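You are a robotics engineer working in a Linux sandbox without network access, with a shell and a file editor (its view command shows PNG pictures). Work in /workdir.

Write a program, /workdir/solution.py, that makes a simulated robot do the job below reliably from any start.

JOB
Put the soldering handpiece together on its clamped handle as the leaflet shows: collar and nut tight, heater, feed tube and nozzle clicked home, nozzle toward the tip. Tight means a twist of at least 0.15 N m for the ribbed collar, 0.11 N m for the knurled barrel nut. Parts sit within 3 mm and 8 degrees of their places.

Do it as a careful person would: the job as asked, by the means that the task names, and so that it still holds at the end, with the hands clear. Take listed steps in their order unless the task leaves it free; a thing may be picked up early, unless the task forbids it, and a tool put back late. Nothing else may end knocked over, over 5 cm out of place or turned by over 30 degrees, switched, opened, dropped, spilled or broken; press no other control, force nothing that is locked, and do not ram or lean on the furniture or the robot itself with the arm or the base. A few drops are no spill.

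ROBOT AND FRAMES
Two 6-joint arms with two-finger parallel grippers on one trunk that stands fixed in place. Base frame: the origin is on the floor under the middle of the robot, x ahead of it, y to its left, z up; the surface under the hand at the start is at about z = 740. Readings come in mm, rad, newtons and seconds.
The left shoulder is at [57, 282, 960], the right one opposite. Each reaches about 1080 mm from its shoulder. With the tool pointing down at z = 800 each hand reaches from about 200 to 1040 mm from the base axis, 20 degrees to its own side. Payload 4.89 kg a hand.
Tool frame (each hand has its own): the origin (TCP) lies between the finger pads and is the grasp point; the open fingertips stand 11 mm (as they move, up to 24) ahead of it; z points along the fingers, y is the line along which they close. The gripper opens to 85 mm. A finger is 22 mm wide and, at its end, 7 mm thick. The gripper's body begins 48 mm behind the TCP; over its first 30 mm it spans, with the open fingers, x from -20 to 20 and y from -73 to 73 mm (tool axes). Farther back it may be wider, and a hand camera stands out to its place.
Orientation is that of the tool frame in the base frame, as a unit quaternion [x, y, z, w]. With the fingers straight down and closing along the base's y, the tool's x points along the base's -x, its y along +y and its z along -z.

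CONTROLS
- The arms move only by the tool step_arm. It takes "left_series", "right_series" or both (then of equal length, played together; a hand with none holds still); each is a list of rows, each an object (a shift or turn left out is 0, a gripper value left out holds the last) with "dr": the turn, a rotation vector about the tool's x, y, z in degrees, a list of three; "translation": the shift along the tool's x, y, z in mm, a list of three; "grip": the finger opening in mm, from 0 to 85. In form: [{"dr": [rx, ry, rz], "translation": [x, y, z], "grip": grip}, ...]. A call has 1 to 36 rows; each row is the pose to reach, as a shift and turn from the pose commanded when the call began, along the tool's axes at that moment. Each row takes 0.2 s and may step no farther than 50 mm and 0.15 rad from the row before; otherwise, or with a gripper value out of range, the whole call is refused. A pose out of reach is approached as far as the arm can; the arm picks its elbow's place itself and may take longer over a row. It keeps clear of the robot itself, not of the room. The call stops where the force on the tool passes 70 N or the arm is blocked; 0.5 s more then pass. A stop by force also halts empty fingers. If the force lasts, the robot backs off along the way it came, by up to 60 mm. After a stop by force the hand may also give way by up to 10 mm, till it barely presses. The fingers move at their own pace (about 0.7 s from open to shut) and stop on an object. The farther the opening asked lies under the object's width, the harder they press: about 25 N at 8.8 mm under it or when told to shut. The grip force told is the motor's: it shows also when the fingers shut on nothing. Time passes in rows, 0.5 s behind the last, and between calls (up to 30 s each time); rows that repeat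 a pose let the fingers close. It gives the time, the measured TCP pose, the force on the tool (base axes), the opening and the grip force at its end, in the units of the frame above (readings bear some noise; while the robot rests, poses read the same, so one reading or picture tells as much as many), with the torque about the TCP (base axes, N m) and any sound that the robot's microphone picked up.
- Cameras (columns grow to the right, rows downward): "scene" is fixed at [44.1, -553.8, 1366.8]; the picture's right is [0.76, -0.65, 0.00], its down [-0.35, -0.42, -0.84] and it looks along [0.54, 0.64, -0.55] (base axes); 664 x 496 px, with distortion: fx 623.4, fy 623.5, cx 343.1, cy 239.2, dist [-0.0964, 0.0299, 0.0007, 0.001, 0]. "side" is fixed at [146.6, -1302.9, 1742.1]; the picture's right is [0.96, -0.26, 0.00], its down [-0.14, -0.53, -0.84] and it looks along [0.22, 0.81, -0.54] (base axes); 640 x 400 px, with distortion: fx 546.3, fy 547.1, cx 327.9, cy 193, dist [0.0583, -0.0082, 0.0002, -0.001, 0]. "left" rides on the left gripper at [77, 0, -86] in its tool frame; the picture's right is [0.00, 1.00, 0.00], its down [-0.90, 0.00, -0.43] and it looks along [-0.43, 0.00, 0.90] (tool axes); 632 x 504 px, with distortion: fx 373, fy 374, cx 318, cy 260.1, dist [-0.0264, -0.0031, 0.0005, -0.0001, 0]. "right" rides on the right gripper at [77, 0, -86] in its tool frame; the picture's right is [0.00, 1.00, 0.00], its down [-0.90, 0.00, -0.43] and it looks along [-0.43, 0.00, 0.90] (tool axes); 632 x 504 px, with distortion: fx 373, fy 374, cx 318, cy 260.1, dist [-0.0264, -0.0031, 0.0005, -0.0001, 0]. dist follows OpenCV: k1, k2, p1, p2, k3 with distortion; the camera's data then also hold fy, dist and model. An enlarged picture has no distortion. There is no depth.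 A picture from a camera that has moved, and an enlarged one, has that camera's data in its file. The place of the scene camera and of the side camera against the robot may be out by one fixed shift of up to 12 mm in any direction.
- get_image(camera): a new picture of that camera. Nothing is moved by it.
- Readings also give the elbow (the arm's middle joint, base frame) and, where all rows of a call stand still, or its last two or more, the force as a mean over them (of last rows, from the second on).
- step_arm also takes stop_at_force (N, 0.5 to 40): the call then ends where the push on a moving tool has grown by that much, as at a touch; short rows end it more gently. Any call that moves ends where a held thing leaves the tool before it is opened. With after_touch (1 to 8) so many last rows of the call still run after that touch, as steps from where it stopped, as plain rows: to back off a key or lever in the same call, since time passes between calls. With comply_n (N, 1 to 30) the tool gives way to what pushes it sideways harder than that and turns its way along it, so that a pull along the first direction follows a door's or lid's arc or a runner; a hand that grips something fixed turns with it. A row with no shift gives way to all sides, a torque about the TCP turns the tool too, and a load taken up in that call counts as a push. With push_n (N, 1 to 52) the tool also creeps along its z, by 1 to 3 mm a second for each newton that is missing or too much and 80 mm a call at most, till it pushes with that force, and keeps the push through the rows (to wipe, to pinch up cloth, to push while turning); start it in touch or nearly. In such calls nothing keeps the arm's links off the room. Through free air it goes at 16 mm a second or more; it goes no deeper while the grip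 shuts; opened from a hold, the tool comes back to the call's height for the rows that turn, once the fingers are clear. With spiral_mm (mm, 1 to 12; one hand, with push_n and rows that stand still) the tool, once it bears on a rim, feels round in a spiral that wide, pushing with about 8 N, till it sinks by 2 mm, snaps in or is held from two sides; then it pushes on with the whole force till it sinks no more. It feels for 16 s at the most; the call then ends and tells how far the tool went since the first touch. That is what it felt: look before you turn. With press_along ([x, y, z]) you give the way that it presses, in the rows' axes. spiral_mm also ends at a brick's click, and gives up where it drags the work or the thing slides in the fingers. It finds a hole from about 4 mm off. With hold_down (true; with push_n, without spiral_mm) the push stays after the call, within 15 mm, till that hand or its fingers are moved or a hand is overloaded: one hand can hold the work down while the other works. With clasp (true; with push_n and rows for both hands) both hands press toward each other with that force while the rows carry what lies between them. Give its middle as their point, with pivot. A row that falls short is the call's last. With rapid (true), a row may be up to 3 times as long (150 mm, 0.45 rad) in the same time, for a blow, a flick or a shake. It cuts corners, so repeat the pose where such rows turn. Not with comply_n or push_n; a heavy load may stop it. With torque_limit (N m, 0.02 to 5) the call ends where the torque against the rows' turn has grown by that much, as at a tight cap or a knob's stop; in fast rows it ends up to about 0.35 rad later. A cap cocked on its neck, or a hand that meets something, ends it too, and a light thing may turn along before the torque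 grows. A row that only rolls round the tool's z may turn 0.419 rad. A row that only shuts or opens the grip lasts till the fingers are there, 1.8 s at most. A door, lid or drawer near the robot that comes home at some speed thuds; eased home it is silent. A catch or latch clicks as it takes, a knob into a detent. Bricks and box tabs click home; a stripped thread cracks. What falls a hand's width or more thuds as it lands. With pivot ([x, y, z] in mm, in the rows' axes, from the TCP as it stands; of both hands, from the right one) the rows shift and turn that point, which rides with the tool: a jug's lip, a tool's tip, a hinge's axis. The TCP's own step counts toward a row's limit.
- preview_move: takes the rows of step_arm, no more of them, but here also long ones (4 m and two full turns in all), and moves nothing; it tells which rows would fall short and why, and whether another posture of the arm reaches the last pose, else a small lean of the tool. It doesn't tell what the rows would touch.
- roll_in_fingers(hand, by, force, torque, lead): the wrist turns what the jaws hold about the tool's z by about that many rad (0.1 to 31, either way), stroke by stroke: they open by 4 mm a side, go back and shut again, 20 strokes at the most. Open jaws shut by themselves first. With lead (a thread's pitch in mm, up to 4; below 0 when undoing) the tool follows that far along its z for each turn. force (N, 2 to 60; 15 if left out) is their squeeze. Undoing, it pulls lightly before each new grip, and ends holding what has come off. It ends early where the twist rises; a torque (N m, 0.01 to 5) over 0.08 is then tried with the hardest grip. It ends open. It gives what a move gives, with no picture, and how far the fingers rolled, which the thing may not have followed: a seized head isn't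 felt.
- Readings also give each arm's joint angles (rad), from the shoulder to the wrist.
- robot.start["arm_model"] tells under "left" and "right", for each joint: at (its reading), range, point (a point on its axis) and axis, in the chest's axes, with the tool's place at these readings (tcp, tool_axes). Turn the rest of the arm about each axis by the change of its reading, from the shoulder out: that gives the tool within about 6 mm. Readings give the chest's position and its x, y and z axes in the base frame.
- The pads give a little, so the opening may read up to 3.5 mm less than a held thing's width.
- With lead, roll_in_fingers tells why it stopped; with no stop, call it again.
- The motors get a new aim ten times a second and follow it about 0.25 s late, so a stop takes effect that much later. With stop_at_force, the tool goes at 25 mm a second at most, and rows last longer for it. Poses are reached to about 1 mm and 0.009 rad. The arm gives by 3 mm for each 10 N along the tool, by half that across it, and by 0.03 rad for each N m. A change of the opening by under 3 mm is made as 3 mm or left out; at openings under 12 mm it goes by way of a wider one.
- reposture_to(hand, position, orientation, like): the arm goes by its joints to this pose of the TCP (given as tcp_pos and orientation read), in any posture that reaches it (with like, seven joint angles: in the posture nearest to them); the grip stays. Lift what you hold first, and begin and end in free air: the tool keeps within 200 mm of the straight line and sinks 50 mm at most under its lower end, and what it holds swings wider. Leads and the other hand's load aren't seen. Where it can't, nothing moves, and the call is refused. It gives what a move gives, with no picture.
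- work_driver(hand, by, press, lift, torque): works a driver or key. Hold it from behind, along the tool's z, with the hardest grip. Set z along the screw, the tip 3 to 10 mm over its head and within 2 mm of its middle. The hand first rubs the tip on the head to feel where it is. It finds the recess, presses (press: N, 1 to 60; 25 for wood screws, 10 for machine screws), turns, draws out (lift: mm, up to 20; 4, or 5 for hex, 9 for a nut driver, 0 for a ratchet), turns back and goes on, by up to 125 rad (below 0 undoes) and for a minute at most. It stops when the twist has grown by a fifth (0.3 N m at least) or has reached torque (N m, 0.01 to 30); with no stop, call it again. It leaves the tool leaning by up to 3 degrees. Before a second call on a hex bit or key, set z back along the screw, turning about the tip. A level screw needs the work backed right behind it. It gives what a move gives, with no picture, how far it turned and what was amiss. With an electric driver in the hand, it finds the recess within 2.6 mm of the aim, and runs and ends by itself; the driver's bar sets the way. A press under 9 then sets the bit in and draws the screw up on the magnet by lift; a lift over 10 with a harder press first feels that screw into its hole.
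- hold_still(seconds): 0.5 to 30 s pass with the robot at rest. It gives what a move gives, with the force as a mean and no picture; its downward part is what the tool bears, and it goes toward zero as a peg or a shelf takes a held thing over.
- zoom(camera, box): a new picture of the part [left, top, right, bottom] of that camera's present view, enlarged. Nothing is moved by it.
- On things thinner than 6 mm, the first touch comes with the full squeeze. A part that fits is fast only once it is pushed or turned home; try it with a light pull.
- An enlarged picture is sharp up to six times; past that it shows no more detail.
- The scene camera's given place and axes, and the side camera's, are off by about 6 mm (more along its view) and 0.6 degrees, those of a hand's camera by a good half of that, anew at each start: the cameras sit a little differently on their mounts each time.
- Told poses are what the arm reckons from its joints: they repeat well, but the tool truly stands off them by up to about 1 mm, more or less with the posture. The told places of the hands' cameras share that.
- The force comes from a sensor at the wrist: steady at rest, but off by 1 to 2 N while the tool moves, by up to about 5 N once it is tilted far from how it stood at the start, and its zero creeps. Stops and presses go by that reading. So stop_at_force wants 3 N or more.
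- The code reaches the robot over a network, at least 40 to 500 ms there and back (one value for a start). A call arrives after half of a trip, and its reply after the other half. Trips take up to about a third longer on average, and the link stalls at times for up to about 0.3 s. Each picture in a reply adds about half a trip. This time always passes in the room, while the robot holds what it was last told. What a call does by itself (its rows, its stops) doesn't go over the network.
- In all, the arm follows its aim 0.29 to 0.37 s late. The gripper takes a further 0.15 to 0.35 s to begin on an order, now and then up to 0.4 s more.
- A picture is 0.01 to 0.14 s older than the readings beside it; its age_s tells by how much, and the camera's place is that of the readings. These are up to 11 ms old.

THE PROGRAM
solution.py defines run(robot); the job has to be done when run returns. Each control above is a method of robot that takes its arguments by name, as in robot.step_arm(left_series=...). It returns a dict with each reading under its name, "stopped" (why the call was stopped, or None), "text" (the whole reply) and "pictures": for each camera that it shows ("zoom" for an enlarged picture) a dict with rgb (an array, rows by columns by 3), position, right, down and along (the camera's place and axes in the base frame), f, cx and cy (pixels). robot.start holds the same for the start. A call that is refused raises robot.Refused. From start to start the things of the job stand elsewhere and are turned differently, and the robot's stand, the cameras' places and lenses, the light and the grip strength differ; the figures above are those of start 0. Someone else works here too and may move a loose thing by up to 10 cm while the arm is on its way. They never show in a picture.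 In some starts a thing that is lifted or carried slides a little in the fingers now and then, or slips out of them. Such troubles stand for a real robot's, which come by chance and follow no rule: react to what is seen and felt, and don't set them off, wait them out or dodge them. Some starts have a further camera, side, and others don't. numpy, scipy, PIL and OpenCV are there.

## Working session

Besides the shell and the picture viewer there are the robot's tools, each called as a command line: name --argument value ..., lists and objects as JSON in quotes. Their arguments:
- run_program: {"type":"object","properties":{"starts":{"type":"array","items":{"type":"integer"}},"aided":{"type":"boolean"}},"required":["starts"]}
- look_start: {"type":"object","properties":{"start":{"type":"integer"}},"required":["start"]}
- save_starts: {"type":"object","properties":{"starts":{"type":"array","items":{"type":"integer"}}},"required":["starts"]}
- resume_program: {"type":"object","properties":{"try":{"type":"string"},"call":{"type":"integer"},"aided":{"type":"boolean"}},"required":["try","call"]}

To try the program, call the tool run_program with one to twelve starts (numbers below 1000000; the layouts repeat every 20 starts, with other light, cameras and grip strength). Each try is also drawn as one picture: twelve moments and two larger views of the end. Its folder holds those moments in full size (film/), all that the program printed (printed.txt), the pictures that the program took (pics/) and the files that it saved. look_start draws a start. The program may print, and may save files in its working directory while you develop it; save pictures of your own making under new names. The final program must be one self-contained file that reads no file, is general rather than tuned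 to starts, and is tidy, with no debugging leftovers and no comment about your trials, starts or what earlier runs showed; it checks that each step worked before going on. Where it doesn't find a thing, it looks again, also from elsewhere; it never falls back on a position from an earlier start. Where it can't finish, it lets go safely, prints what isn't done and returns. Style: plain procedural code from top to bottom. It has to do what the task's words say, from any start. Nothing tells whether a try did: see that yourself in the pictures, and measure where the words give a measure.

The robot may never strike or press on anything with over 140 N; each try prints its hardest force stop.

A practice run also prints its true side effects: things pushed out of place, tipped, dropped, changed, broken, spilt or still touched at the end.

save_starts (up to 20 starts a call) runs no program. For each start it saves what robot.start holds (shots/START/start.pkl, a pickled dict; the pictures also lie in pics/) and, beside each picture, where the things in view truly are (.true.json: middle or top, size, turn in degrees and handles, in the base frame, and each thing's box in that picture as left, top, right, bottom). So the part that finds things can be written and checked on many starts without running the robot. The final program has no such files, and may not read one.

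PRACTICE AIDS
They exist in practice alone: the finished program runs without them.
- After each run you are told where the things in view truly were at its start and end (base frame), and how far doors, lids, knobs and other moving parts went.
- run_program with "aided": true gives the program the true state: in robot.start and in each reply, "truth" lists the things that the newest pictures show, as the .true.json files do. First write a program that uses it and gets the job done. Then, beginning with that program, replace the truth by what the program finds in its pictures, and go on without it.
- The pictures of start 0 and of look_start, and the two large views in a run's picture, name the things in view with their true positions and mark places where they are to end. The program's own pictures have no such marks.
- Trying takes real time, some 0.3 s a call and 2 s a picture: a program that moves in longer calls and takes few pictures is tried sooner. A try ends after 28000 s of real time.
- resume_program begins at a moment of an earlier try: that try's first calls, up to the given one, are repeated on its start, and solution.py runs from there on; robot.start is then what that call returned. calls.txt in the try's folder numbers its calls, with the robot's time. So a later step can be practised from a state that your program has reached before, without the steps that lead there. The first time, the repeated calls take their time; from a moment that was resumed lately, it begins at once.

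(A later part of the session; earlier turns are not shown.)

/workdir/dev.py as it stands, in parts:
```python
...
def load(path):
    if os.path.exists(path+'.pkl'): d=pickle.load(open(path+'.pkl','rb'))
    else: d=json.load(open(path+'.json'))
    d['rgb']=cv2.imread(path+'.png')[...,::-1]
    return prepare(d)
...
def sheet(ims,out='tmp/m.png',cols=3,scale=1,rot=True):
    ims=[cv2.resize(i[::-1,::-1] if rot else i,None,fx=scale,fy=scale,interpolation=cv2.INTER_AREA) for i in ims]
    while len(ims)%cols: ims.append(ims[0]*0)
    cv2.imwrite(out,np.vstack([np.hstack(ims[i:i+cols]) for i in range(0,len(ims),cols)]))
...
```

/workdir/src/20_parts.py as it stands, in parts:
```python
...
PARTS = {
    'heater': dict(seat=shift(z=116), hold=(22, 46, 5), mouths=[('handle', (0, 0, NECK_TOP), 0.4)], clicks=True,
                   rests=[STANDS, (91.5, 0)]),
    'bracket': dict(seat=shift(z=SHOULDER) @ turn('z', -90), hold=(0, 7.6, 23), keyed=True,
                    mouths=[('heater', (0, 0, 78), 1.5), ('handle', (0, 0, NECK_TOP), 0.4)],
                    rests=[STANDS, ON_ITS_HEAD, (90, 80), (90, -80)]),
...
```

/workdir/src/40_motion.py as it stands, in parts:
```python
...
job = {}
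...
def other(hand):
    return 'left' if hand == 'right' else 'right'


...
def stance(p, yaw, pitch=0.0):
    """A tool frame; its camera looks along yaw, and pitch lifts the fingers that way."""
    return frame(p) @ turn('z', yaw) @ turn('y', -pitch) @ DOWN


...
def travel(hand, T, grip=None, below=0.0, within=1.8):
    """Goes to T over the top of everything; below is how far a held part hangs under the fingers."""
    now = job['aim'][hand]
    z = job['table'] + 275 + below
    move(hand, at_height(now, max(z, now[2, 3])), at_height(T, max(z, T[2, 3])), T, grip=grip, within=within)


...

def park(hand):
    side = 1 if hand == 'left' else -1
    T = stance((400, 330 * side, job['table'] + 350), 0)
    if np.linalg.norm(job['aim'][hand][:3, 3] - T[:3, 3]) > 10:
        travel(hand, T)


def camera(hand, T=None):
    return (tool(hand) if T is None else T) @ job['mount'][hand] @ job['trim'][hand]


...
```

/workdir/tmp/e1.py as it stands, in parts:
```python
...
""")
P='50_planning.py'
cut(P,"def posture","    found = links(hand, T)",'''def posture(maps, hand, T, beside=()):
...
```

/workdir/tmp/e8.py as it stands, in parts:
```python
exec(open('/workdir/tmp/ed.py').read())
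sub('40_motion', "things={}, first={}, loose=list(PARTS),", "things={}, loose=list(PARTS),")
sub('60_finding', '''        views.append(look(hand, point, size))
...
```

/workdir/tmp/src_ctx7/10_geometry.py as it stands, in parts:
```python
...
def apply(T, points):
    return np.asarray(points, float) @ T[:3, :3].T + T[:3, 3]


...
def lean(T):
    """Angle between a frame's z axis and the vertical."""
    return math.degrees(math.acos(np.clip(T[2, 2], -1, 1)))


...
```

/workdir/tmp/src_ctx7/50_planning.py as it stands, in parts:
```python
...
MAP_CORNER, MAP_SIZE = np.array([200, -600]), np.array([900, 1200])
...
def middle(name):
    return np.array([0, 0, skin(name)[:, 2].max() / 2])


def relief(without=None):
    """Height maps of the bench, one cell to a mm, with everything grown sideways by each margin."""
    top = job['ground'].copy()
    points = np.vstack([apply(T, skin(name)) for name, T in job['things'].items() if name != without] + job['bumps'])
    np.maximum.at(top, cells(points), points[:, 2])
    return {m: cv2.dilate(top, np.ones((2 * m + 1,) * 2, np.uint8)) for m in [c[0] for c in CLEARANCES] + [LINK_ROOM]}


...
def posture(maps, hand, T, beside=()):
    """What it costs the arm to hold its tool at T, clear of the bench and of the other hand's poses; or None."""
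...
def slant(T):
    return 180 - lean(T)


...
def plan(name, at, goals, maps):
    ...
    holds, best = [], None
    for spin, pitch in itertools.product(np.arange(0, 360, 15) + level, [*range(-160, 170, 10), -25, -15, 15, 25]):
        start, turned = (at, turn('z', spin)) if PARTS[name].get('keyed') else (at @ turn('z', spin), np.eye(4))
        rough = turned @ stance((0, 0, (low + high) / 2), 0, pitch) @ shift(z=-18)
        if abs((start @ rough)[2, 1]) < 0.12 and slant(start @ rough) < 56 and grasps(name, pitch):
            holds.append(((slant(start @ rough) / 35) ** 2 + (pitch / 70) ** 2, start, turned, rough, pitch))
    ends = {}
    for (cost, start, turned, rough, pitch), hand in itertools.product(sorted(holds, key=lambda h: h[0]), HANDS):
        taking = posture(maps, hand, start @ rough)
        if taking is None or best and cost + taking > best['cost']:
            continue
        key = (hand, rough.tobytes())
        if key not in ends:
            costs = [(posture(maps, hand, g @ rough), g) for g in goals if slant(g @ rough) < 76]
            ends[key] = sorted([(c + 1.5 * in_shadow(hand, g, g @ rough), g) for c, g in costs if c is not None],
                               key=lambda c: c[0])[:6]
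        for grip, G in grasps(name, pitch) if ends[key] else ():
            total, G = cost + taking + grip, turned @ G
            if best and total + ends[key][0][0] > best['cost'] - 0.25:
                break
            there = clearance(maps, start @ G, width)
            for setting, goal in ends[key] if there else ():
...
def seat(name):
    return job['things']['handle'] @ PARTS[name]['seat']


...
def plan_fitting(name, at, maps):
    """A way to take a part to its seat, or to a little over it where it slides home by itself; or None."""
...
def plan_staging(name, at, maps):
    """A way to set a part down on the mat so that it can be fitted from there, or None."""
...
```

```bash
cd /workdir && cat src/90_main.py; cat tmp/p2.py; cat mkres.py; cat dev.py; cat tmp/x5.py
```

```text
# ---------------------------------------------------------------- the job

def inspect(name, hand, spin=0):
    """Looks from the side for a part at its seat, then higher up its guide, and notes its place or forgets it."""
    expected = shift(z=PARTS[name].get('thread', 0) / 2) @ seat(name) @ turn('z', spin)
    job['things'].pop(name, None)
    for rank, lift in ((0, 0), (2, 0), (2, 15), (2, 30)):
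        if lift == 0:
            watch(hand, apply(expected, middle(name)), {name: expected}, [job['aim'][other(hand)]], relief(), rank)
        score, T = examine(name, hand, shift(z=lift) @ expected)
        if score > 0.5 and on_guide(name, T):
            job['things'][name] = T
            return


def askew(name, T):
    """How far a part at T is turned from the way that it has to point."""
    return rotvec(inv(seat(name)) @ T)[2] if PARTS[name].get('keyed') else 0.0


def sits(name):
    """Whether a part was last seen at its place, and has clicked where it has to."""
    T = job['things'].get(name)
    return (T is not None and on_guide(name, T) and over_seat(name, T) < 2.4 and abs(askew(name, T)) < 5.5
            and (name in job['clicked'] or not PARTS[name].get('clicks')))


def fit_held(goal, maps):
    """Brings the held part down its guide to the goal, trying again with other views of it."""
    for rank in (0, 2, 4):
        try:
            thread_on(goal, maps, rank)
            return lower(goal)
        except Trouble as trouble:
            if not job['held'] or rank == 4:
                raise
            print(f'Setback: {trouble}.')
            rise_clear(job['held'][1])
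            park(other(job['held'][1]))


def carry(name):
    """Takes a part to its seat, or first to a place from which it can be taken there."""
    at, maps = job['things'][name], relief(name)
    way = plan_fitting(name, at, maps) or plan_staging(name, at, maps)
    job['bumps'] = []
    if not way:
        del job['things'][name]
        raise Trouble(f'there is no room to take the {name}')
    hand, goal = way['hand'], way['goal']
    print('way', name, 'fit' if on_guide(name, goal) else 'stage', way['hand'], '%.1f' % way['cost'], 'slant %.0f %.0f' % (slant(way['start'] @ way['grasp']), slant(way['goal'] @ way['grasp'])), inv(way['grasp'])[:3, 3], way['open_to_take'], way['open_to_leave'], 'over %.0f spin %.0f' % (over_seat(name, goal), askew(name, goal)))  #D
    take(name, way, maps)
    if not on_guide(name, at):
        move(hand, shift(z=20) @ job['aim'][hand], pace=7)
    elif feel(hand, (0, 0, 80), 8, pace=2):
        # It withstands the pull, so it is fast already.
        feel(hand, (0, 0, -6), 10, pace=1)
        job['clicked'].add(name)
        release(way['open_to_take'])
        return inspect(name, other(hand), askew(name, at))
    if not on_guide(name, goal):
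        return set_down(goal, way['open_to_leave'])
    job['clicked'].discard(name)
    fit_held(goal, maps)
    if PARTS[name].get('clicks') and abs(askew(name, goal)) < 1:
        click_home()
    release(way['open_to_leave'])
    inspect(name, other(hand), askew(name, goal))


def tighten(name):
    """Screws a part down from above till the twist rises to half as much again as is asked; tells whether it is tight."""
    H, width = job['things']['handle'], PARTS[name]['hold'][2]
    highest = max(apply(T, skin(n))[:, 2].max() for n, T in job['things'].items() if n not in job['loose'])
    height = max(seat(name)[2, 3] + 8 + fingertip(width), highest + 2.8 + PALM)
    poses = {hand: stance((*H[:2, 3], height), facing(hand, H[:3, 3])) for hand in HANDS}
    hand = min(HANDS, key=lambda h: links(h, poses[h])[1])
    park(other(hand))
    travel(hand, shift(z=60) @ poses[hand], grip=width + 12)
    if feel(hand, (0, 0, -60), 5, pace=4) and tool(hand)[2, 3] > height + 2:
        del job['things'][name]
        raise Trouble(f'the fingers do not get round the {name}')
    tight = False
    for _ in range(5):
        reply = act('roll_in_fingers', hand=hand, by=12.5, torque=1.5 * PARTS[name]['twist'], lead=0.2)
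        resume_aim(hand)
        move(hand, poses[hand])
        tight = 'torque' in (reply['stopped'] or '') and reply['fingers rolled'] < 0.3
        if tight:
            break
    rise_clear(hand)
    inspect(name, other(hand))
    return tight and name in job['things'] and abs((job['things'][name] - seat(name))[2, 3]) < 2.2


def free_hands():
    """After a setback: lays down on the mat what is still held, and takes both hands out of the way."""
    for _ in range(3):
        try:
            if job['held']:
                name, hand, _ = job['held']
                rise_clear(hand)
                park(other(hand))
                set_down(on_free_patch(name, job['origin'], relief()), PARTS[name]['hold'][2] + 14)
            for hand in HANDS:
                rise_clear(hand)
                park(hand)
            return
        except Trouble as trouble:
            print(f'Setback: {trouble}.')


def install(name):
    """Gets one part to its place and makes it fast, going over it again after a setback."""
    idle = 0
    for _ in range(10):
        job['origin'] = None
        try:
            if name not in job['things']:
                inspect(name, 'right')
            if name not in job['things']:
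                retrace(name)
            if not sits(name):
                carry(name)
            snap('carried_' + name)  #D
            if sits(name) and ('twist' not in PARTS[name] or tighten(name)):
                job['things'][name] = seat(name)
                job['loose'].remove(name)
                snap('done_' + name)  #D
                return
        except Trouble as trouble:
            print(f'Setback: {trouble}.')
            free_hands()
            snap('setback_' + name)  #D
        idle = idle + 1 if job['origin'] is None else 0
        if idle == 4:
            break
    raise Trouble(f'the {name} could not be fitted')


def get_bearings():
    """Finds the handle, trues both hand cameras on it, and finds the parts."""
    for hand in HANDS:
        park(hand)
    job['things']['handle'], found = find_handle(), []
    for hand in HANDS:
        park(other(hand))
        job['things']['handle'] = calibrate(hand)
        found.append(job['things']['handle'][:3, 3].copy())
    job['things']['handle'][:3, 3] = np.mean(found, axis=0)
    job['table'] = job['things']['handle'][2, 3]
    survey()


def run(robot):
    take_stock(robot)
    start_log()  #D
    try:
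        get_bearings()
        snap('surveyed')  #D
        for name in PARTS:
            install(name)
    except Trouble as trouble:
        print(f'Giving up: {trouble}.')
    free_hands()
    print('Not done: ' + ', '.join(job['loose']) + '.' if job['loose'] else 'The handpiece is assembled.')
from tmp.sv import *
import sys
def desc(w): return '%s c%.1f sl %.0f/%.0f op %d/%d yaw %.0f'%(w['hand'][0],w['cost'],slant(w['start']@w['grasp']),slant(w['goal']@w['grasp']),w['open_to_take'],w['open_to_leave'],heading(-(w['goal']@w['grasp'])[:3,0])) if w else 'NONE'
for s in map(int,sys.argv[1:]):
    job.update(pickle.load(open(f'tmp/job{s}.pkl','rb')),bumps=[]); print(s,job['things']['handle'][:3,3])
    for n in PARTS:
        t=time.time(); maps=relief(n); at=job['things'][n]
        w=plan_fitting(n,at,maps); out=desc(w)
        if not w:
            w=plan_staging(n,at,maps); out+=' stage: '+desc(w)
            if w: out+=' at %s then '%w['goal'][:2,3]+desc(plan_fitting(n,w['goal'],maps))
        print('   %-8s %.0fs'%(n,time.time()-t),out,flush=True)
        job['things'][n]=job['things']['handle']@PARTS[n]['seat']
import sys,glob,base64,zlib
run,snap,body=sys.argv[1:4]
f=glob.glob(f'/workdir/runs/{run}*/s{snap}*.pkl.z')[0]
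blob=base64.b64encode(open(f,'rb').read()).decode()
open('/workdir/tmp/_res.py','w').write(f'''

import base64, zlib
def resume(robot):
    job.update(pickle.loads(zlib.decompress(base64.b64decode("{blob}"))))
    job.update(robot=robot, read=job.get('read', robot.start))
    if 'left_tcp_pos' in robot.start: job['read'] = robot.start
    DBG['calls'] = {int(f.split('/')[-1][1:4])}
    if 'ground' not in job: job['ground'] = np.full(MAP_SIZE, job['table'], np.float32)
'''+open(body).read())
print(f)
import glob,pickle,json,os
for f in sorted(glob.glob('/workdir/src/[0-9]*.py')): exec(compile(open(f).read(),f,'exec'))
np.set_printoptions(precision=2,suppress=True,linewidth=150)
def load(path):
    if os.path.exists(path+'.pkl'): d=pickle.load(open(path+'.pkl','rb'))
    else: d=json.load(open(path+'.json'))
    d['rgb']=cv2.imread(path+'.png')[...,::-1]
    return prepare(d)
def draw(view,items,gamma=.7,up=1):
    im=(255*(view['rgb'][...,::-1]/255.)**gamma).astype(np.uint8).copy()
    if up!=1: im=cv2.resize(im,None,fx=up,fy=up,interpolation=cv2.INTER_CUBIC)
    for k,it in enumerate(items):
        body,T=it[:2]; hid=it[2] if len(it)>2 else ()
        e=outline(body,T,hid); uv,_=edge_pixels(view,e,T)
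        for u in uv[in_picture(view,uv)]: cv2.circle(im,tuple(np.round(((u+.5)*up-.5)*16).astype(int)),13,[(0,0,255),(255,0,255),(0,255,255),(255,255,0)][k%4],-1,cv2.LINE_AA,4)
    return im
def sheet(ims,out='tmp/m.png',cols=3,scale=1,rot=True):
    ims=[cv2.resize(i[::-1,::-1] if rot else i,None,fx=scale,fy=scale,interpolation=cv2.INTER_AREA) for i in ims]
    while len(ims)%cols: ims.append(ims[0]*0)
    cv2.imwrite(out,np.vstack([np.hstack(ims[i:i+cols]) for i in range(0,len(ims),cols)]))
def section(view,T,rmax,z0,z1,s=12,gamma=.6):
    "image on the plane through the body's axis that faces the camera, with mm ticks"
    e=inv(T)[:3,3]; a=math.atan2(e[1],e[0])+math.pi/2
    r,z=np.meshgrid(np.arange(-rmax,rmax,1/s),np.arange(z1,z0,-1/s))
    P=np.stack([r*math.cos(a),r*math.sin(a),z],-1)
    im=sample(view['rgb'],pixels(view,apply(T,P)))[...,::-1]
    im=(255*(im/255.)**gamma).astype(np.uint8).copy()
    for zz in range(int(z0)+1,int(z1)):
        y=int(round((z1-zz)*s)); cv2.line(im,(0,y),(14 if zz%5==0 else 6,y),(0,0,255),1)
        if zz%5==0: cv2.putText(im,str(zz),(15,y+4),0,.4,(0,0,255),1)
    return im
def restore(path):
    f=glob.glob(path)[0]; raw=open(f,'rb').read()
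    job.update(pickle.loads(zlib.decompress(raw) if f.endswith('.z') else raw))
    if 'ground' not in job: job['ground']=np.full(MAP_SIZE,job['table'],np.float32)
def loadv(run,n):
    "view number n of a run (matched to its picture by the camera data)"
    d=glob.glob(f'/workdir/runs/{run}*')[0] if '/' not in run else run
    m=pickle.load(open(f'{d}/v{n:03d}.pkl','rb'))
    fs=[f for f in sorted(glob.glob(f'{d}/pics/*.json')) if 'true' not in f]
    hit=[f for f in fs for j in [json.load(open(f))] if np.allclose(j['position'],m['told'][:3,3],atol=.02) and abs(j['f']-m['f'])<.02 and np.allclose([j['cx'],j['cy']],m['centre'],atol=.02)]
    v=load(hit[0][:-5]); v['fingers']=gripper(85)[:7]; v.update(m); v['n']=n; return v
def raw_pic(f):
    d=json.load(open(f)); d['rgb']=cv2.imread(f[:-5]+'.png')[...,::-1]; return d
def pano(run,n):
    "rebuilds the panorama that ended with call n of a run"
    d=glob.glob(f'/workdir/runs/{run}*')[0]; m=pickle.load(open(f'{d}/v{n:03d}.pkl','rb'))
    fs=[f for f in sorted(glob.glob(f'{d}/pics/*.json'),key=lambda f:int(os.path.basename(f).split('_')[0])) if 'true' not in f]
    ks=[k for k,f in enumerate(fs) if 'zoom' not in f and k+9<len(fs) and all('zoom' in g for g in fs[k+1:k+10]) and np.allclose(json.load(open(f))['position'],m['told'][:3,3],atol=.02)]
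    k=min(ks,key=lambda k:abs(int(os.path.basename(fs[k]).split('_')[0])-(n-9)))
    queue=[raw_pic(f) for f in fs[k:k+10]]; g=globals(); old=g['act'],g['keep']
    g['act']=lambda c,**a:{'pictures':{x:queue[0] for x in ('zoom','left','right')} if queue else None,'_':queue.pop(0)}
    g['keep']=lambda v:None
    job['read'][m['hand']+'_gripper_width']=85
    v=panorama(m['hand']); g['act'],g['keep']=old; v['n']=n; return v
def panos(run):
    d=glob.glob(f'/workdir/runs/{run}*')[0]
    return [int(f[-7:-4]) for f in sorted(glob.glob(d+'/v*.pkl')) for m in [pickle.load(open(f,'rb'))] if abs(m['centre'][0]-950)<60 and 1000<m['f']<1250]


TRUE = {'heater': 'ceramic heater', 'bracket': 'feed bracket', 'collar': 'ribbed collar', 'spacer': 'brass spacer', 'tip': 'soldering tip',
        'barrel': 'steel barrel', 'nut': 'knurled barrel nut', 'tube': 'feed tube', 'nozzle': 'bent nozzle'}
TRUTH = {}
old_trace = trace
def trace(control, arguments, reply):
    for t in reply.get('truth') or []:
        TRUTH[t['name']] = t
    old_trace(control, arguments, reply)


def run(robot):
    take_stock(robot)
    start_log()
    rng = np.random.default_rng(int(abs(robot.start['left_tcp_pos'][0] * 1000 + robot.start['right_tcp_pos'][1] * 77 + robot.start['pictures']['left']['f'] * 1e4)))
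    get_bearings()
    snap('surveyed')
    record = {'first': {}, 'close': {}, 'before': dict(job['things'])}
    for name in PARTS:
        if lean(job['things'][name]) > 10:
            record['first'][name] = ([v['n'] for v in look_round(apply(job['things'][name], middle(name)), 110)], TRUTH[TRUE[name]])
    for name in rng.permutation(list(PARTS)):
        name = str(name)
        try:
            at, maps = job['things'][name], relief(name)
            way = plan_fitting(name, at, maps) or plan_staging(name, at, maps)
            take(name, way, maps)
            hand = way['hand']
            move(hand, shift(z=20) @ job['aim'][hand], pace=7)
            now, H = job['aim'][hand], job['things']['handle']
            top = at_height(now, job['table'] + 320)
            way_to = (H - now)[:3, 3] * (1, 1, 0)
            end = frame(way_to * max(0.1, 1 - 45 / np.linalg.norm(way_to)) * rng.uniform(0.1, 1)) @ top
            tilt = 0 if rng.random() < 0.4 else rng.uniform(-20, 55)
            if name == 'bracket':
                tilt = rng.uniform(25, 60)
            if slant(end @ turn('y', tilt)) > 70 or posture(maps, hand, end @ turn('y', tilt)) is None:
                tilt = -tilt
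            if slant(end @ turn('y', tilt)) > 70 or posture(maps, hand, end @ turn('y', tilt)) is None:
                tilt = 0
            end = end @ turn('y', tilt)
            move(hand, top)
            poses = between(hand, top, end, 35)
            job['held'] = None
            k = max(0, len(poses) - 3)
            steps = [inv(job['aim'][hand]) @ T for T in poses + poses[-1:] * 3]
            rows = [{'translation': D[:3, 3].tolist(), 'dr': rotvec(D).tolist()} for D in steps]
            rows[k]['grip'] = PARTS[name]['hold'][2] + 12
            reply = act('step_arm', **{hand + '_series': rows})
            resume_aim(hand)
            print('dropped', name, 'tilt %.0f' % tilt, end[:3, 3])
            park(hand)
        except Exception as trouble:
            print(f'Setback: {name} {trouble!r}.')
            job['held'] = None
            job['things'].pop(name, None)
            free_hands()
    snap('dropped')
    TRUTH.clear()
    for lookout in ((-190, 150, 0, 0), (60, 200, 90, 0), (-20, 150, 0, -5), (-260, 260, 0, -12)):
        lookouts(job['things']['handle'][:2, 3], *lookout)
        for hand in HANDS:
            panorama(hand)
    record['truth'] = {n: TRUTH.get(t) for n, t in TRUE.items()}
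    for name, t in record['truth'].items():
        print('truth', name, t and (t['centre'], t['tilt'], t['yaw']))
        try:
            if t:
                record['close'][name] = [v['n'] for v in look_round(np.array(t['centre']) + rng.normal(0, 1.5, 3), 110)]
        except Trouble as trouble:
            print(f'Setback: {name} {trouble}.')
        pickle.dump(record, open('record.pkl', 'wb'))
    free_hands()
```

```bash
cd /workdir && cat tmp/ed.py; cat tmp/sv.py; cat tmp/f9.py; ls tmp/drop*.pkl; cat py; cat build.py
```

```text
def sub(path, old, new, count=1):
    path='/workdir/src/'+path.removesuffix('.py')+'.py' if '/' not in path else path
    s=open(path).read()
    assert s.count(old)>=1, (path, old[:60])
    open(path,'w').write(s.replace(old,new,count))
def cut(path, a, b, new):
    path='/workdir/src/'+path.removesuffix('.py')+'.py' if '/' not in path else path
    s=open(path).read(); i=s.index(a); j=s.index(b,i) if b else len(s)
    open(path,'w').write(s[:i]+new+s[j:])
from dev import *
import dev,time
TRUE = {'heater': 'ceramic heater', 'bracket': 'feed bracket', 'collar': 'ribbed collar', 'spacer': 'brass spacer', 'tip': 'soldering tip',
        'barrel': 'steel barrel', 'nut': 'knurled barrel nut', 'tube': 'feed tube', 'nozzle': 'bent nozzle'}
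STARTS=(20,23,24,25,26,28,31,32,34,35,36)
def survey_data(s):
    d=f'runs/016_start{s}'; restore(d+'/s033*'); views=[]
    for k in (0,1):
        for h in HANDS:
            v=pickle.load(open(f'{d}/p{k}_{h}.pkl','rb')); rgb=cv2.imread(f'{d}/p{k}_{h}.png')[...,::-1].copy()
            v.update(rgb=rgb,tone=tones(rgb)); edge_field(v,3); del v['tone']; views.append(v)
    return views
def truth(s):
    th={}
    for f in glob.glob(f'shots/{s%20}/pics/*.true.json'):
        for t in json.load(open(f))['things']: th[t['name']]=t
    return {n:th[t] for n,t in TRUE.items() if t in th}
# offline: first survey on stored panoramas, then re-finding in the drop data
exec(open('/workdir/dev.py').read())
import sys,io,contextlib
def getviews(run,ns):
    vs=[pano(run,n) for n in ns]
    for v in vs: v.update(zip(('flat','seen','mat'),lay_flat(v)))
    return vs
for s in sys.argv[1:]:
    run=f'020_start{s}'; d='runs/'+run; restore(d+'/s*_surveyed*'); r=pickle.load(open(d+'/record.pkl','rb'))
    old=dict(job['things']); job['things']={'handle':old['handle']}; ns=panos(run); buf=io.StringIO(); t0=time.process_time()
    n0=int(glob.glob(d+'/s*_surveyed*')[0].split('/')[-1][1:4]); later=[n for n in ns if n>n0]
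    views=getviews(run,ns[:4])
    with contextlib.redirect_stdout(buf): spots=map_bench(views); recognise(views,PARTS,spots)
    sc={l.split()[1]:l.split()[2] for l in buf.getvalue().splitlines() if l.startswith('found')}
    print(s,'%.0fs'%(time.process_time()-t0),' '.join('%s %s d%.0f'%(n[:4],sc[n],np.linalg.norm(apply(job['things'][n]-old[n],middle(n)))) if n in sc else n+' MISSING' for n in PARTS),flush=True)
    job['before']=[(v['flat'],v['seen']) for v in views]
    haunts={n:grown(footprint(n,old[n]),4) for n in PARTS}
    views=getviews(run,later[:4]); changed=altered(views)
    # true poses from the close views
    job['things']={'handle':old['handle']}; T={}
    for n in r['close']:
        look_round=lambda p,size:[loadv(d,k) for k in r['close'][n]]
        show=lambda *a:None
        with contextlib.redirect_stdout(buf): scrutinise(n,np.array(r['truth'][n]['centre']))
        if n in job['things']: T[n]=job['things'].pop(n)
    pickle.dump(dict(job,things=dict(T,handle=old['handle']),before=None),open(f'tmp/drop{s}.pkl','wb'))
    out=[]; real=scrutinise
    for n in r['close']:
        if n not in T: out.append(n+':NOT-SCRUTINISED'); continue
        job['things']={k:v for k,v in T.items() if k!=n}|{'handle':old['handle']}; ds=[]
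        def scrutinise(name,p):
            ds.append(np.linalg.norm((p-apply(T[n],middle(n)))[:2]))
            if ds[-1]<19: job['things'][n]=T[n]
        with contextlib.redirect_stdout(buf): pursue(views,n,changed|haunts[n],[])
        out.append('%s t%.0f/%d %s%s'%(n[:4],lean(T[n]),r['truth'][n]['tilt'],[round(x) for x in ds],'' if n in job['things'] else ' MISSED'))
    scrutinise=real
    print('    ',' | '.join(out),'%.0fs'%(time.process_time()-t0),flush=True)
tmp/drop60.pkl
tmp/drop64.pkl
tmp/drop65.pkl
tmp/drop66.pkl
tmp/drop67.pkl
tmp/drop69.pkl
tmp/drop70.pkl
tmp/drop71.pkl
tmp/drop73.pkl
tmp/drop74.pkl
tmp/drop75.pkl
tmp/drop88.pkl
#!/bin/bash
cd /workdir; PYTHONPATH=$PYTHONPATH:/workdir exec python3 "$@"
import glob,sys,re,subprocess
final='final' in sys.argv
extra=[a for a in sys.argv[1:] if a.endswith('.py')]
files=sorted(glob.glob('/workdir/src/[0-9]*.py'))+extra
out=''
for f in files:
    out+=open(f).read()
if final: out=''.join(l for l in out.splitlines(True) if not l.rstrip().endswith('#D'))
open('/workdir/solution.py','w').write(out)
compile(out,'solution.py','exec'); print(len(out.splitlines()),'lines')
print('\n'.join(l for l in subprocess.run(['python3','/workdir/tmp/lint.py'],capture_output=True,text=True).stdout.splitlines() if not l.startswith('unused local')))
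```

```bash
cd /workdir && cat > tmp/e20.py <<'EOF'
from tmp.ed import *
cut('40_motion','def park(hand):','def camera(', '''def parked(hand):
    return stance((400, 330 if hand == 'left' else -330, job['table'] + 350), 0)


def park(hand):
    if np.linalg.norm((job['aim'][hand] - parked(hand))[:3, 3]) > 10:
        travel(hand, parked(hand))


''')
sub('50_planning',"taking = posture(maps, hand, start @ rough)","taking = posture(maps, hand, start @ rough, [parked(other(hand))])")
sub('50_planning',"costs = [(posture(maps, hand, g @ rough), g) for g in goals if slant(g @ rough) < 76]","costs = [(posture(maps, hand, g @ rough, [parked(other(hand))]), g) for g in goals if slant(g @ rough) < 76]")
EOF
./py tmp/e20.py
cat > tmp/p4.py <<'EOF'
from tmp.sv import *
import sys
def desc(w): return '%s c%.1f sl %.0f/%.0f op %d/%d'%(w['hand'][0],w['cost'],slant(w['start']@w['grasp']),slant(w['goal']@w['grasp']),w['open_to_take'],w['open_to_leave']) if w else 'NONE'
names=[a for a in sys.argv[1:] if not a.isdigit()] or list(PARTS)
for s in [int(a) for a in sys.argv[1:] if a.isdigit()]:
    job.update(pickle.load(open(f'tmp/drop{s}.pkl','rb')),bumps=[]); H=job['things']['handle']; print(s,H[:3,3])
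    drops=dict(job['things'])
    for n in PARTS:
        if n in drops and n in names:
            # the others as at the first survey, or on the handle
            first=pickle.load(open(f'runs/020_start{s}/record.pkl','rb'))['before']
            k=list(PARTS).index(n)
            job['things']={'handle':H}|{m:(seat(m) if i<k else first[m]) for i,m in enumerate(PARTS) if m!=n}
            job['things'][n]=at=drops[n]; job['loose']=list(PARTS)[k:]
            t=time.time(); maps=relief(n)
            w=plan_fitting(n,at,maps); out=desc(w)
            if not w:
                w=plan_staging(n,at,maps); out+=' stage: '+desc(w)
                if w: out+=' then '+desc(plan_fitting(n,w['goal'],maps))
            print('   %-8s %3.0fs tilt %3.0f'%(n,time.time()-t,lean(at)),np.round(apply(at,middle(n))-H[:3,3]),out,flush=True)
EOF
(./py tmp/p4.py 60 64 65 66 67 69 > tmp/p4a.txt 2>&1 &) ; ./py tmp/p4.py 70 71 73 74 75 88 > tmp/p4b.txt 2>&1; sleep 20; cat tmp/p4a.txt tmp/p4b.txt
```

```text
60 [560.64  29.83 740.24]
   heater    10s tilt 100 [ 40. 100.   9.] NONE stage: l c2.9 sl 0/8 op 16/19 then l c3.5 sl 22/70 op 19/19
   bracket   10s tilt   0 [  18. -144.    4.] r c3.8 sl 30/30 op 31/34
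   collar     5s tilt 102 [83. 89. 12.] NONE stage: l c3.0 sl 8/0 op 39/39 then l c2.7 sl 40/70 op 39/36
   spacer     1s tilt   0 [  -1. -130.    8.] r c0.2 sl 0/0 op 23/20
   tip        1s tilt  90 [-30. 145.  13.] r c3.1 sl 20/70 op 23/17
   barrel     5s tilt  92 [82. 42.  7.] NONE stage: l c3.0 sl 8/8 op 24/27 then l c1.8 sl 22/70 op 27/21
   nut        3s tilt   2 [-130. -148.    8.] l c0.6 sl 2/0 op 37/34
   tube       3s tilt  79 [ 33. -74.   9.] NONE stage: r c4.1 sl 11/0 op 21/24 then r c2.5 sl 20/70 op 24/21
   nozzle     3s tilt  90 [-156. -124.    5.] NONE stage: NONE
64 [560.36  29.76 739.99]
   heater     2s tilt   0 [ 42. 167.  47.] l c0.2 sl 0/0 op 19/19
   bracket  113s tilt   0 [127.  91.   4.] NONE stage: NONE
   collar     1s tilt   0 [291. 191.  16.] l c0.8 sl 15/15 op 39/36
   spacer     1s tilt   0 [ 74. -25.   8.] l c1.1 sl 0/0 op 20/17
   tip        1s tilt   0 [ -8. 161.  36.] l c0.1 sl 0/0 op 23/20
   barrel     4s tilt  92 [-27.  71.   7.] NONE stage: NONE
   nut        5s tilt 178 [ 77. -51.   8.] NONE stage: r c9.1 sl 28/60 op 34/37 then l c2.6 sl 20/70 op 37/34
   tube       3s tilt   0 [ 47. -94.  32.] r c0.7 sl 10/10 op 24/15
   nozzle     2s tilt  84 [  2. -78.   8.] NONE stage: l c3.8 sl 6/6 op 21/24 then r c2.7 sl 14/70 op 24/15
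70 [659.72 130.06 740.33]
   heater     2s tilt   0 [ 39. 160.  47.] l c0.0 sl 0/0 op 19/19
   bracket    3s tilt  90 [ -80. -141.   12.] NONE stage: NONE
   collar     1s tilt   2 [ 30. 132.  24.] l c0.1 sl 2/0 op 39/36
   spacer     1s tilt   0 [-111.  197.    8.] l c0.2 sl 0/0 op 23/20
   tip        1s tilt  85 [-11.  82.   7.] l c2.4 sl 25/60 op 20/20
   barrel     3s tilt   0 [62. 29. 25.] l c1.1 sl 10/10 op 27/21
   nut        2s tilt   0 [-206.  -26.    7.] l c0.7 sl 0/0 op 37/34
   tube       4s tilt  90 [ 72. -83.   5.] NONE stage: r c5.0 sl 10/10 op 18/24 then r c3.0 sl 20/70 op 24/15
   nozzle     2s tilt  90 [   8. -189.    7.] NONE stage: NONE
71 [659.25  80.01 739.98]
   heater     2s tilt   0 [ 29. 119.  47.] l c0.1 sl 0/0 op 19/19
   bracket    8s tilt 178 [-152. -219.    4.] NONE stage: NONE
   collar     1s tilt 110 [-117. -191.   13.] r c2.9 sl 40/70 op 39/36
   spacer     2s tilt   0 [71. 99.  8.] l c1.2 sl 0/0 op 23/20
   tip        5s tilt  90 [139. 119.   5.] NONE stage: l c2.2 sl 0/0 op 23/23 then l c2.9 sl 20/70 op 23/20
   barrel     1s tilt  92 [ -34. -184.    7.] r c2.8 sl 22/70 op 27/21
   tube       7s tilt  90 [ 14. -89.   5.] NONE stage: l c5.4 sl 10/10 op 18/24 then r c2.9 sl 20/70 op 24/18
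   nozzle     6s tilt  91 [-193.  -91.    5.] NONE stage: NONE
73 [560.18  30.54 740.47]
   heater     2s tilt   0 [ 45. 190.  47.] l c0.0 sl 0/0 op 19/19
   bracket   12s tilt   0 [131. -14.   4.] l c4.1 sl 25/25 op 34/28
   collar     4s tilt 109 [124. -51.  12.] NONE stage: l c3.1 sl 9/10 op 39/39 then l c2.7 sl 40/70 op 39/36
   spacer     2s tilt   0 [-156.  -60.    8.] l c0.2 sl 0/0 op 23/20
   tip        1s tilt  81 [91. -6.  9.] l c1.9 sl 21/60 op 23/17
   barrel     6s tilt  92 [  8. -63.   7.] NONE stage: NONE
   nut        7s tilt  90 [ 165. -124.   11.] NONE stage: NONE
   tube       0s tilt  90 [100.  -7.   5.] l c3.1 sl 20/70 op 24/21
   nozzle     2s tilt 118 [  32. -180.    4.] NONE stage: NONE
74 [559.83  30.07 740.44]
   heater     1s tilt   0 [ 42. 168.  39.] l c0.0 sl 0/0 op 19/19
   bracket    4s tilt 180 [85. 41.  4.] NONE stage: NONE
   collar     1s tilt   0 [-151.   -2.   16.] l c0.2 sl 0/0 op 39/36
   spacer     1s tilt   2 [-73. 198.   8.] l c0.2 sl 2/0 op 23/20
   tip        3s tilt  97 [-108.  107.    5.] NONE stage: l c1.9 sl 17/10 op 23/23 then l c3.0 sl 20/70 op 23/17
   barrel     2s tilt  92 [156. 219.   7.] NONE stage: NONE
   nut        1s tilt   0 [-134.  -61.    7.] l c0.7 sl 0/0 op 37/34
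   tube       3s tilt  77 [ 23. -61.  10.] NONE stage: r c9.0 sl 23/10 op 15/24 then r c2.5 sl 20/70 op 24/18
   nozzle     2s tilt  91 [  20. -115.    5.] NONE stage: NONE
75 [560.07  30.36 740.04]
   heater     5s tilt 100 [ 60. 100.   9.] NONE stage: l c2.4 sl 0/8 op 19/19 then l c3.5 sl 22/70 op 19/19
   bracket    5s tilt  90 [-72.  64.  12.] NONE stage: NONE
   collar     2s tilt 109 [ 38. -84.  12.] NONE stage: r c8.4 sl 9/10 op 33/39 then l c2.7 sl 40/70 op 39/36
   spacer     1s tilt  90 [ -36. -206.    5.] r c6.0 sl 40/50 op 23/17
   tip        0s tilt  90 [-75. 165.   4.] l c3.2 sl 20/70 op 23/20
   barrel     2s tilt  92 [ -37. -104.    7.] NONE stage: r c2.2 sl 2/1 op 24/27 then r c1.8 sl 22/70 op 27/21
   nut        2s tilt   0 [-175. -173.    7.] l c0.6 sl 0/0 op 37/34
   tube       5s tilt  90 [57. 38.  5.] NONE stage: NONE
   nozzle     4s tilt 100 [ -70. -112.    3.] NONE stage: NONE
88 [609.96 130.86 740.27]
   heater     6s tilt  91 [10. 95.  5.] NONE stage: NONE
   bracket    7s tilt   2 [  70. -249.    4.] l c4.1 sl 31/30 op 31/34
   collar     2s tilt 109 [72. 94. 12.] NONE stage: l c2.5 sl 19/20 op 39/39 then l c2.9 sl 40/70 op 39/36
   spacer     1s tilt   0 [ -21. -129.    8.] l c0.3 sl 0/0 op 23/20
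   tip        0s tilt  90 [-173.  123.    5.] l c3.6 sl 20/70 op 23/17
   barrel     0s tilt  83 [  6. 102.  11.] l c2.3 sl 13/70 op 27/24
   nut        1s tilt   2 [-140.   20.    8.] l c0.8 sl 2/0 op 37/34
   tube       4s tilt  90 [ 19. -65.   5.] NONE stage: NONE
   nozzle     2s tilt  91 [  1. -98.   5.] NONE stage: NONE
```

```bash
cd /workdir && cat tmp/p4a.txt | tail -42; grep -h -o "Setback: .*" runs/01[5-8]*/log.txt runs/01[5-8]*/printed.txt 2>/dev/null | sort | uniq -c | sort -rn; for d in runs/01[78]*; do echo $d $(grep -o "Setback: the [a-z]* \(slipped\|is no longer\)" $d/log.txt | sed 's/Setback: the //' | tr '\n' ';'); done
```

```text
60 [560.64  29.83 740.24]
   heater    10s tilt 100 [ 40. 100.   9.] NONE stage: l c2.9 sl 0/8 op 16/19 then l c3.5 sl 22/70 op 19/19
   bracket   10s tilt   0 [  18. -144.    4.] r c3.8 sl 30/30 op 31/34
   collar     5s tilt 102 [83. 89. 12.] NONE stage: l c3.0 sl 8/0 op 39/39 then l c2.7 sl 40/70 op 39/36
   spacer     1s tilt   0 [  -1. -130.    8.] r c0.2 sl 0/0 op 23/20
   tip        1s tilt  90 [-30. 145.  13.] r c3.1 sl 20/70 op 23/17
   barrel     5s tilt  92 [82. 42.  7.] NONE stage: l c3.0 sl 8/8 op 24/27 then l c1.8 sl 22/70 op 27/21
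   nut        3s tilt   2 [-130. -148.    8.] l c0.6 sl 2/0 op 37/34
   tube       3s tilt  79 [ 33. -74.   9.] NONE stage: r c4.1 sl 11/0 op 21/24 then r c2.5 sl 20/70 op 24/21
   nozzle     3s tilt  90 [-156. -124.    5.] NONE stage: NONE
64 [560.36  29.76 739.99]
   heater     2s tilt   0 [ 42. 167.  47.] l c0.2 sl 0/0 op 19/19
   bracket  113s tilt   0 [127.  91.   4.] NONE stage: NONE
   collar     1s tilt   0 [291. 191.  16.] l c0.8 sl 15/15 op 39/36
   spacer     1s tilt   0 [ 74. -25.   8.] l c1.1 sl 0/0 op 20/17
   tip        1s tilt   0 [ -8. 161.  36.] l c0.1 sl 0/0 op 23/20
   barrel     4s tilt  92 [-27.  71.   7.] NONE stage: NONE
   nut        5s tilt 178 [ 77. -51.   8.] NONE stage: r c9.1 sl 28/60 op 34/37 then l c2.6 sl 20/70 op 37/34
   tube       3s tilt   0 [ 47. -94.  32.] r c0.7 sl 10/10 op 24/15
   nozzle     2s tilt  84 [  2. -78.   8.] NONE stage: l c3.8 sl 6/6 op 21/24 then r c2.7 sl 14/70 op 24/15
65 [610.35  29.64 739.67]
   heater     5s tilt  83 [-21.  62.  10.] NONE stage: l c9.8 sl 37/28 op 13/19 then l c3.5 sl 22/70 op 19/19
   bracket    4s tilt 180 [ 102. -212.    4.] NONE stage: NONE
   collar     2s tilt 110 [126.  50.  13.] NONE stage: l c3.6 sl 0/0 op 39/39 then l c2.8 sl 40/70 op 39/36
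   spacer     1s tilt  90 [-137.  139.    5.] l c6.1 sl 40/50 op 23/17
   tip        0s tilt  90 [106.  75.   5.] l c3.3 sl 20/70 op 23/17
   barrel     0s tilt  91 [-189.  -46.    7.] l c1.7 sl 21/70 op 27/21
   nut        1s tilt   2 [-180. -255.    8.] l c0.9 sl 2/0 op 37/34
   tube       3s tilt  77 [ 20. -56.  10.] NONE stage: NONE
   nozzle     2s tilt  90 [-130. -169.    5.] NONE stage: NONE
66 [559.98  29.93 740.92]
   heater     4s tilt 100 [33. 99.  9.] NONE stage: r c3.7 sl 0/8 op 19/19 then r c3.6 sl 22/70 op 19/19
   bracket   31s tilt  23 [ 85. 122.   8.] NONE stage: NONE
   collar     0s tilt 109 [-194.  -28.   13.] l c2.6 sl 39/70 op 39/36
     42 Setback: there is no room to take the nozzle.
     24 Setback: the bracket is not to be seen.
     16 Setback: there is no room to take the spacer.
     14 Setback: the nozzle is not to be seen.
     12 Setback: the nozzle and its place are not seen clearly.
      8 Setback: the nozzle is no longer where it was.
      8 Setback: the bracket slipped out of the fingers.
      6 Setback: there is no room to take the tip.
      6 Setback: there is no room to look from the side.
      6 Setback: the bracket and its place are not seen clearly.
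      4 Setback: the nozzle does not enter.
      4 Setback: the left arm does not reach its aim.
      4 Setback: the bracket is no longer where it was.
      4 Setback: the barrel is no longer where it was.
      2 Setback: the tip slipped out of the fingers.
      2 Setback: the tip is no longer where it was.
      2 Setback: the tip and its place are not seen clearly.
      2 Setback: the spacer lies a little elsewhere than planned.
      2 Setback: the nut is no longer where it was.
      2 Setback: the nut caught on its way down.
      2 Setback: the collar slipped out of the fingers.
      2 Setback: the collar lies a little elsewhere than planned.
      2 Setback: the barrel slipped out of the fingers.
      2 Setback: the barrel lies a little elsewhere than planned.
runs/017_start40
runs/017_start41
runs/017_start42
runs/017_start43 nut is no longer;nozzle is no longer;
runs/017_start44 bracket slipped;
runs/017_start45
runs/017_start46
runs/017_start47 nozzle is no longer;
runs/017_start48
runs/017_start49 bracket slipped;bracket slipped;nozzle is no longer;
runs/017_start50 nozzle is no longer;
runs/017_start52
runs/018_start53
runs/018_start54
runs/018_start55
runs/018_start56
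runs/018_start57 tip slipped;tip is no longer;
runs/018_start58 bracket slipped;collar slipped;
runs/018_start59
runs/018_start61 bracket is no longer;
runs/018_start62 barrel slipped;
runs/018_start63
runs/018_start68 bracket is no longer;barrel is no longer;barrel is no longer;
runs/018_start72
```

View /workdir/start0/pics/000_scene.png

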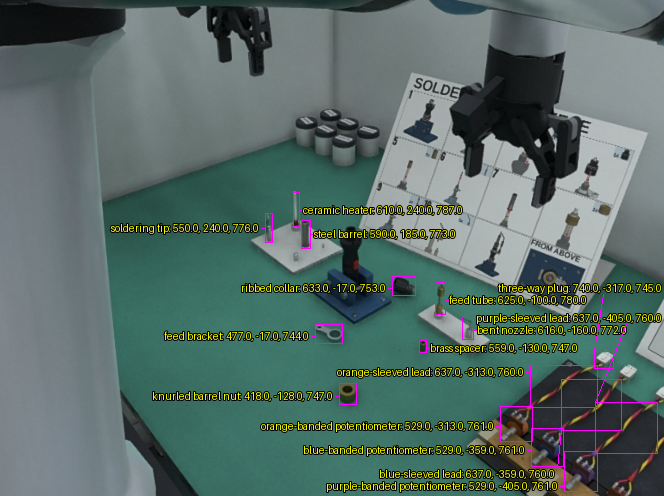

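```bash
cd /workdir && pkill -f p4.py; tail -22 tmp/p4a.txt; cat > tmp/g1.py <<'EOF'
from tmp.sv import *
import sys
ims=[]
for s in map(int,sys.argv[1:]):
    job.update(pickle.load(open(f'tmp/drop{s}.pkl','rb')),bumps=[]); H=job['things']['handle']
    m=relief()[2]-job['table']; x,y=(H[:2,3]-MAP_CORNER).astype(int)
    im=cv2.applyColorMap(np.uint8(np.clip(np.sqrt(np.maximum(m,0))*22,0,255)),cv2.COLORMAP_TURBO)
    for n,T in job['things'].items():
        p=(apply(T,middle(n))[:2]-MAP_CORNER).astype(int); cv2.circle(im,(int(p[1]),int(p[0])),2,(255,255,255),-1)
    ims.append(im[x-240:x+240,y-280:y+280])
sheet(ims,cols=3)
EOF
./py tmp/g1.py 64 65 66 73 74 88
```

```text
   tube       0s tilt  90 [  24. -114.    5.] r c2.4 sl 20/70 op 24/21
   nozzle     1s tilt 130 [  37. -155.    5.] NONE stage: NONE
67 [559.48  30.78 739.91]
   heater     1s tilt   0 [ 38. 157.  47.] l c0.2 sl 0/0 op 19/19
   bracket    3s tilt 178 [147.   8.   4.] NONE stage: NONE
   collar     3s tilt 110 [ 157. -108.   13.] NONE stage: NONE
   spacer     1s tilt   2 [-73. 100.   8.] l c0.4 sl 2/0 op 23/20
   tip        0s tilt  90 [ 87. 102.   5.] l c4.3 sl 20/70 op 20/17
   barrel     1s tilt   0 [-162.  -40.   25.] l c0.1 sl 0/0 op 27/24
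   nut        1s tilt   0 [151. 105.   7.] l c0.6 sl 0/0 op 37/34
   tube       0s tilt  90 [  31. -244.    5.] r c2.9 sl 20/70 op 24/21
   nozzle     2s tilt  91 [  24. -106.    5.] NONE stage: NONE
69 [559.8   30.81 740.61]
   heater     1s tilt   0 [ 45. 181.  47.] l c0.0 sl 0/0 op 19/19
   bracket    7s tilt   0 [ -19. -231.    4.] l c2.7 sl 25/25 op 37/28
   collar     0s tilt 109 [184. 227.  12.] l c2.9 sl 39/70 op 39/36
   spacer     1s tilt  90 [-78. -70.   5.] l c5.8 sl 20/70 op 17/17
   tip        1s tilt   0 [ -9. 180.  36.] l c0.2 sl 0/0 op 23/17
   barrel     3s tilt  82 [-61. -33.  11.] NONE stage: r c2.3 sl 8/1 op 24/27 then r c1.8 sl 22/70 op 27/21
   nut        1s tilt   2 [-164. -130.    8.] l c0.6 sl 2/0 op 37/34
   tube       3s tilt  90 [58. -3.  5.] NONE stage: NONE
   nozzle     1s tilt 130 [  39. -139.    5.] NONE stage: NONE
```

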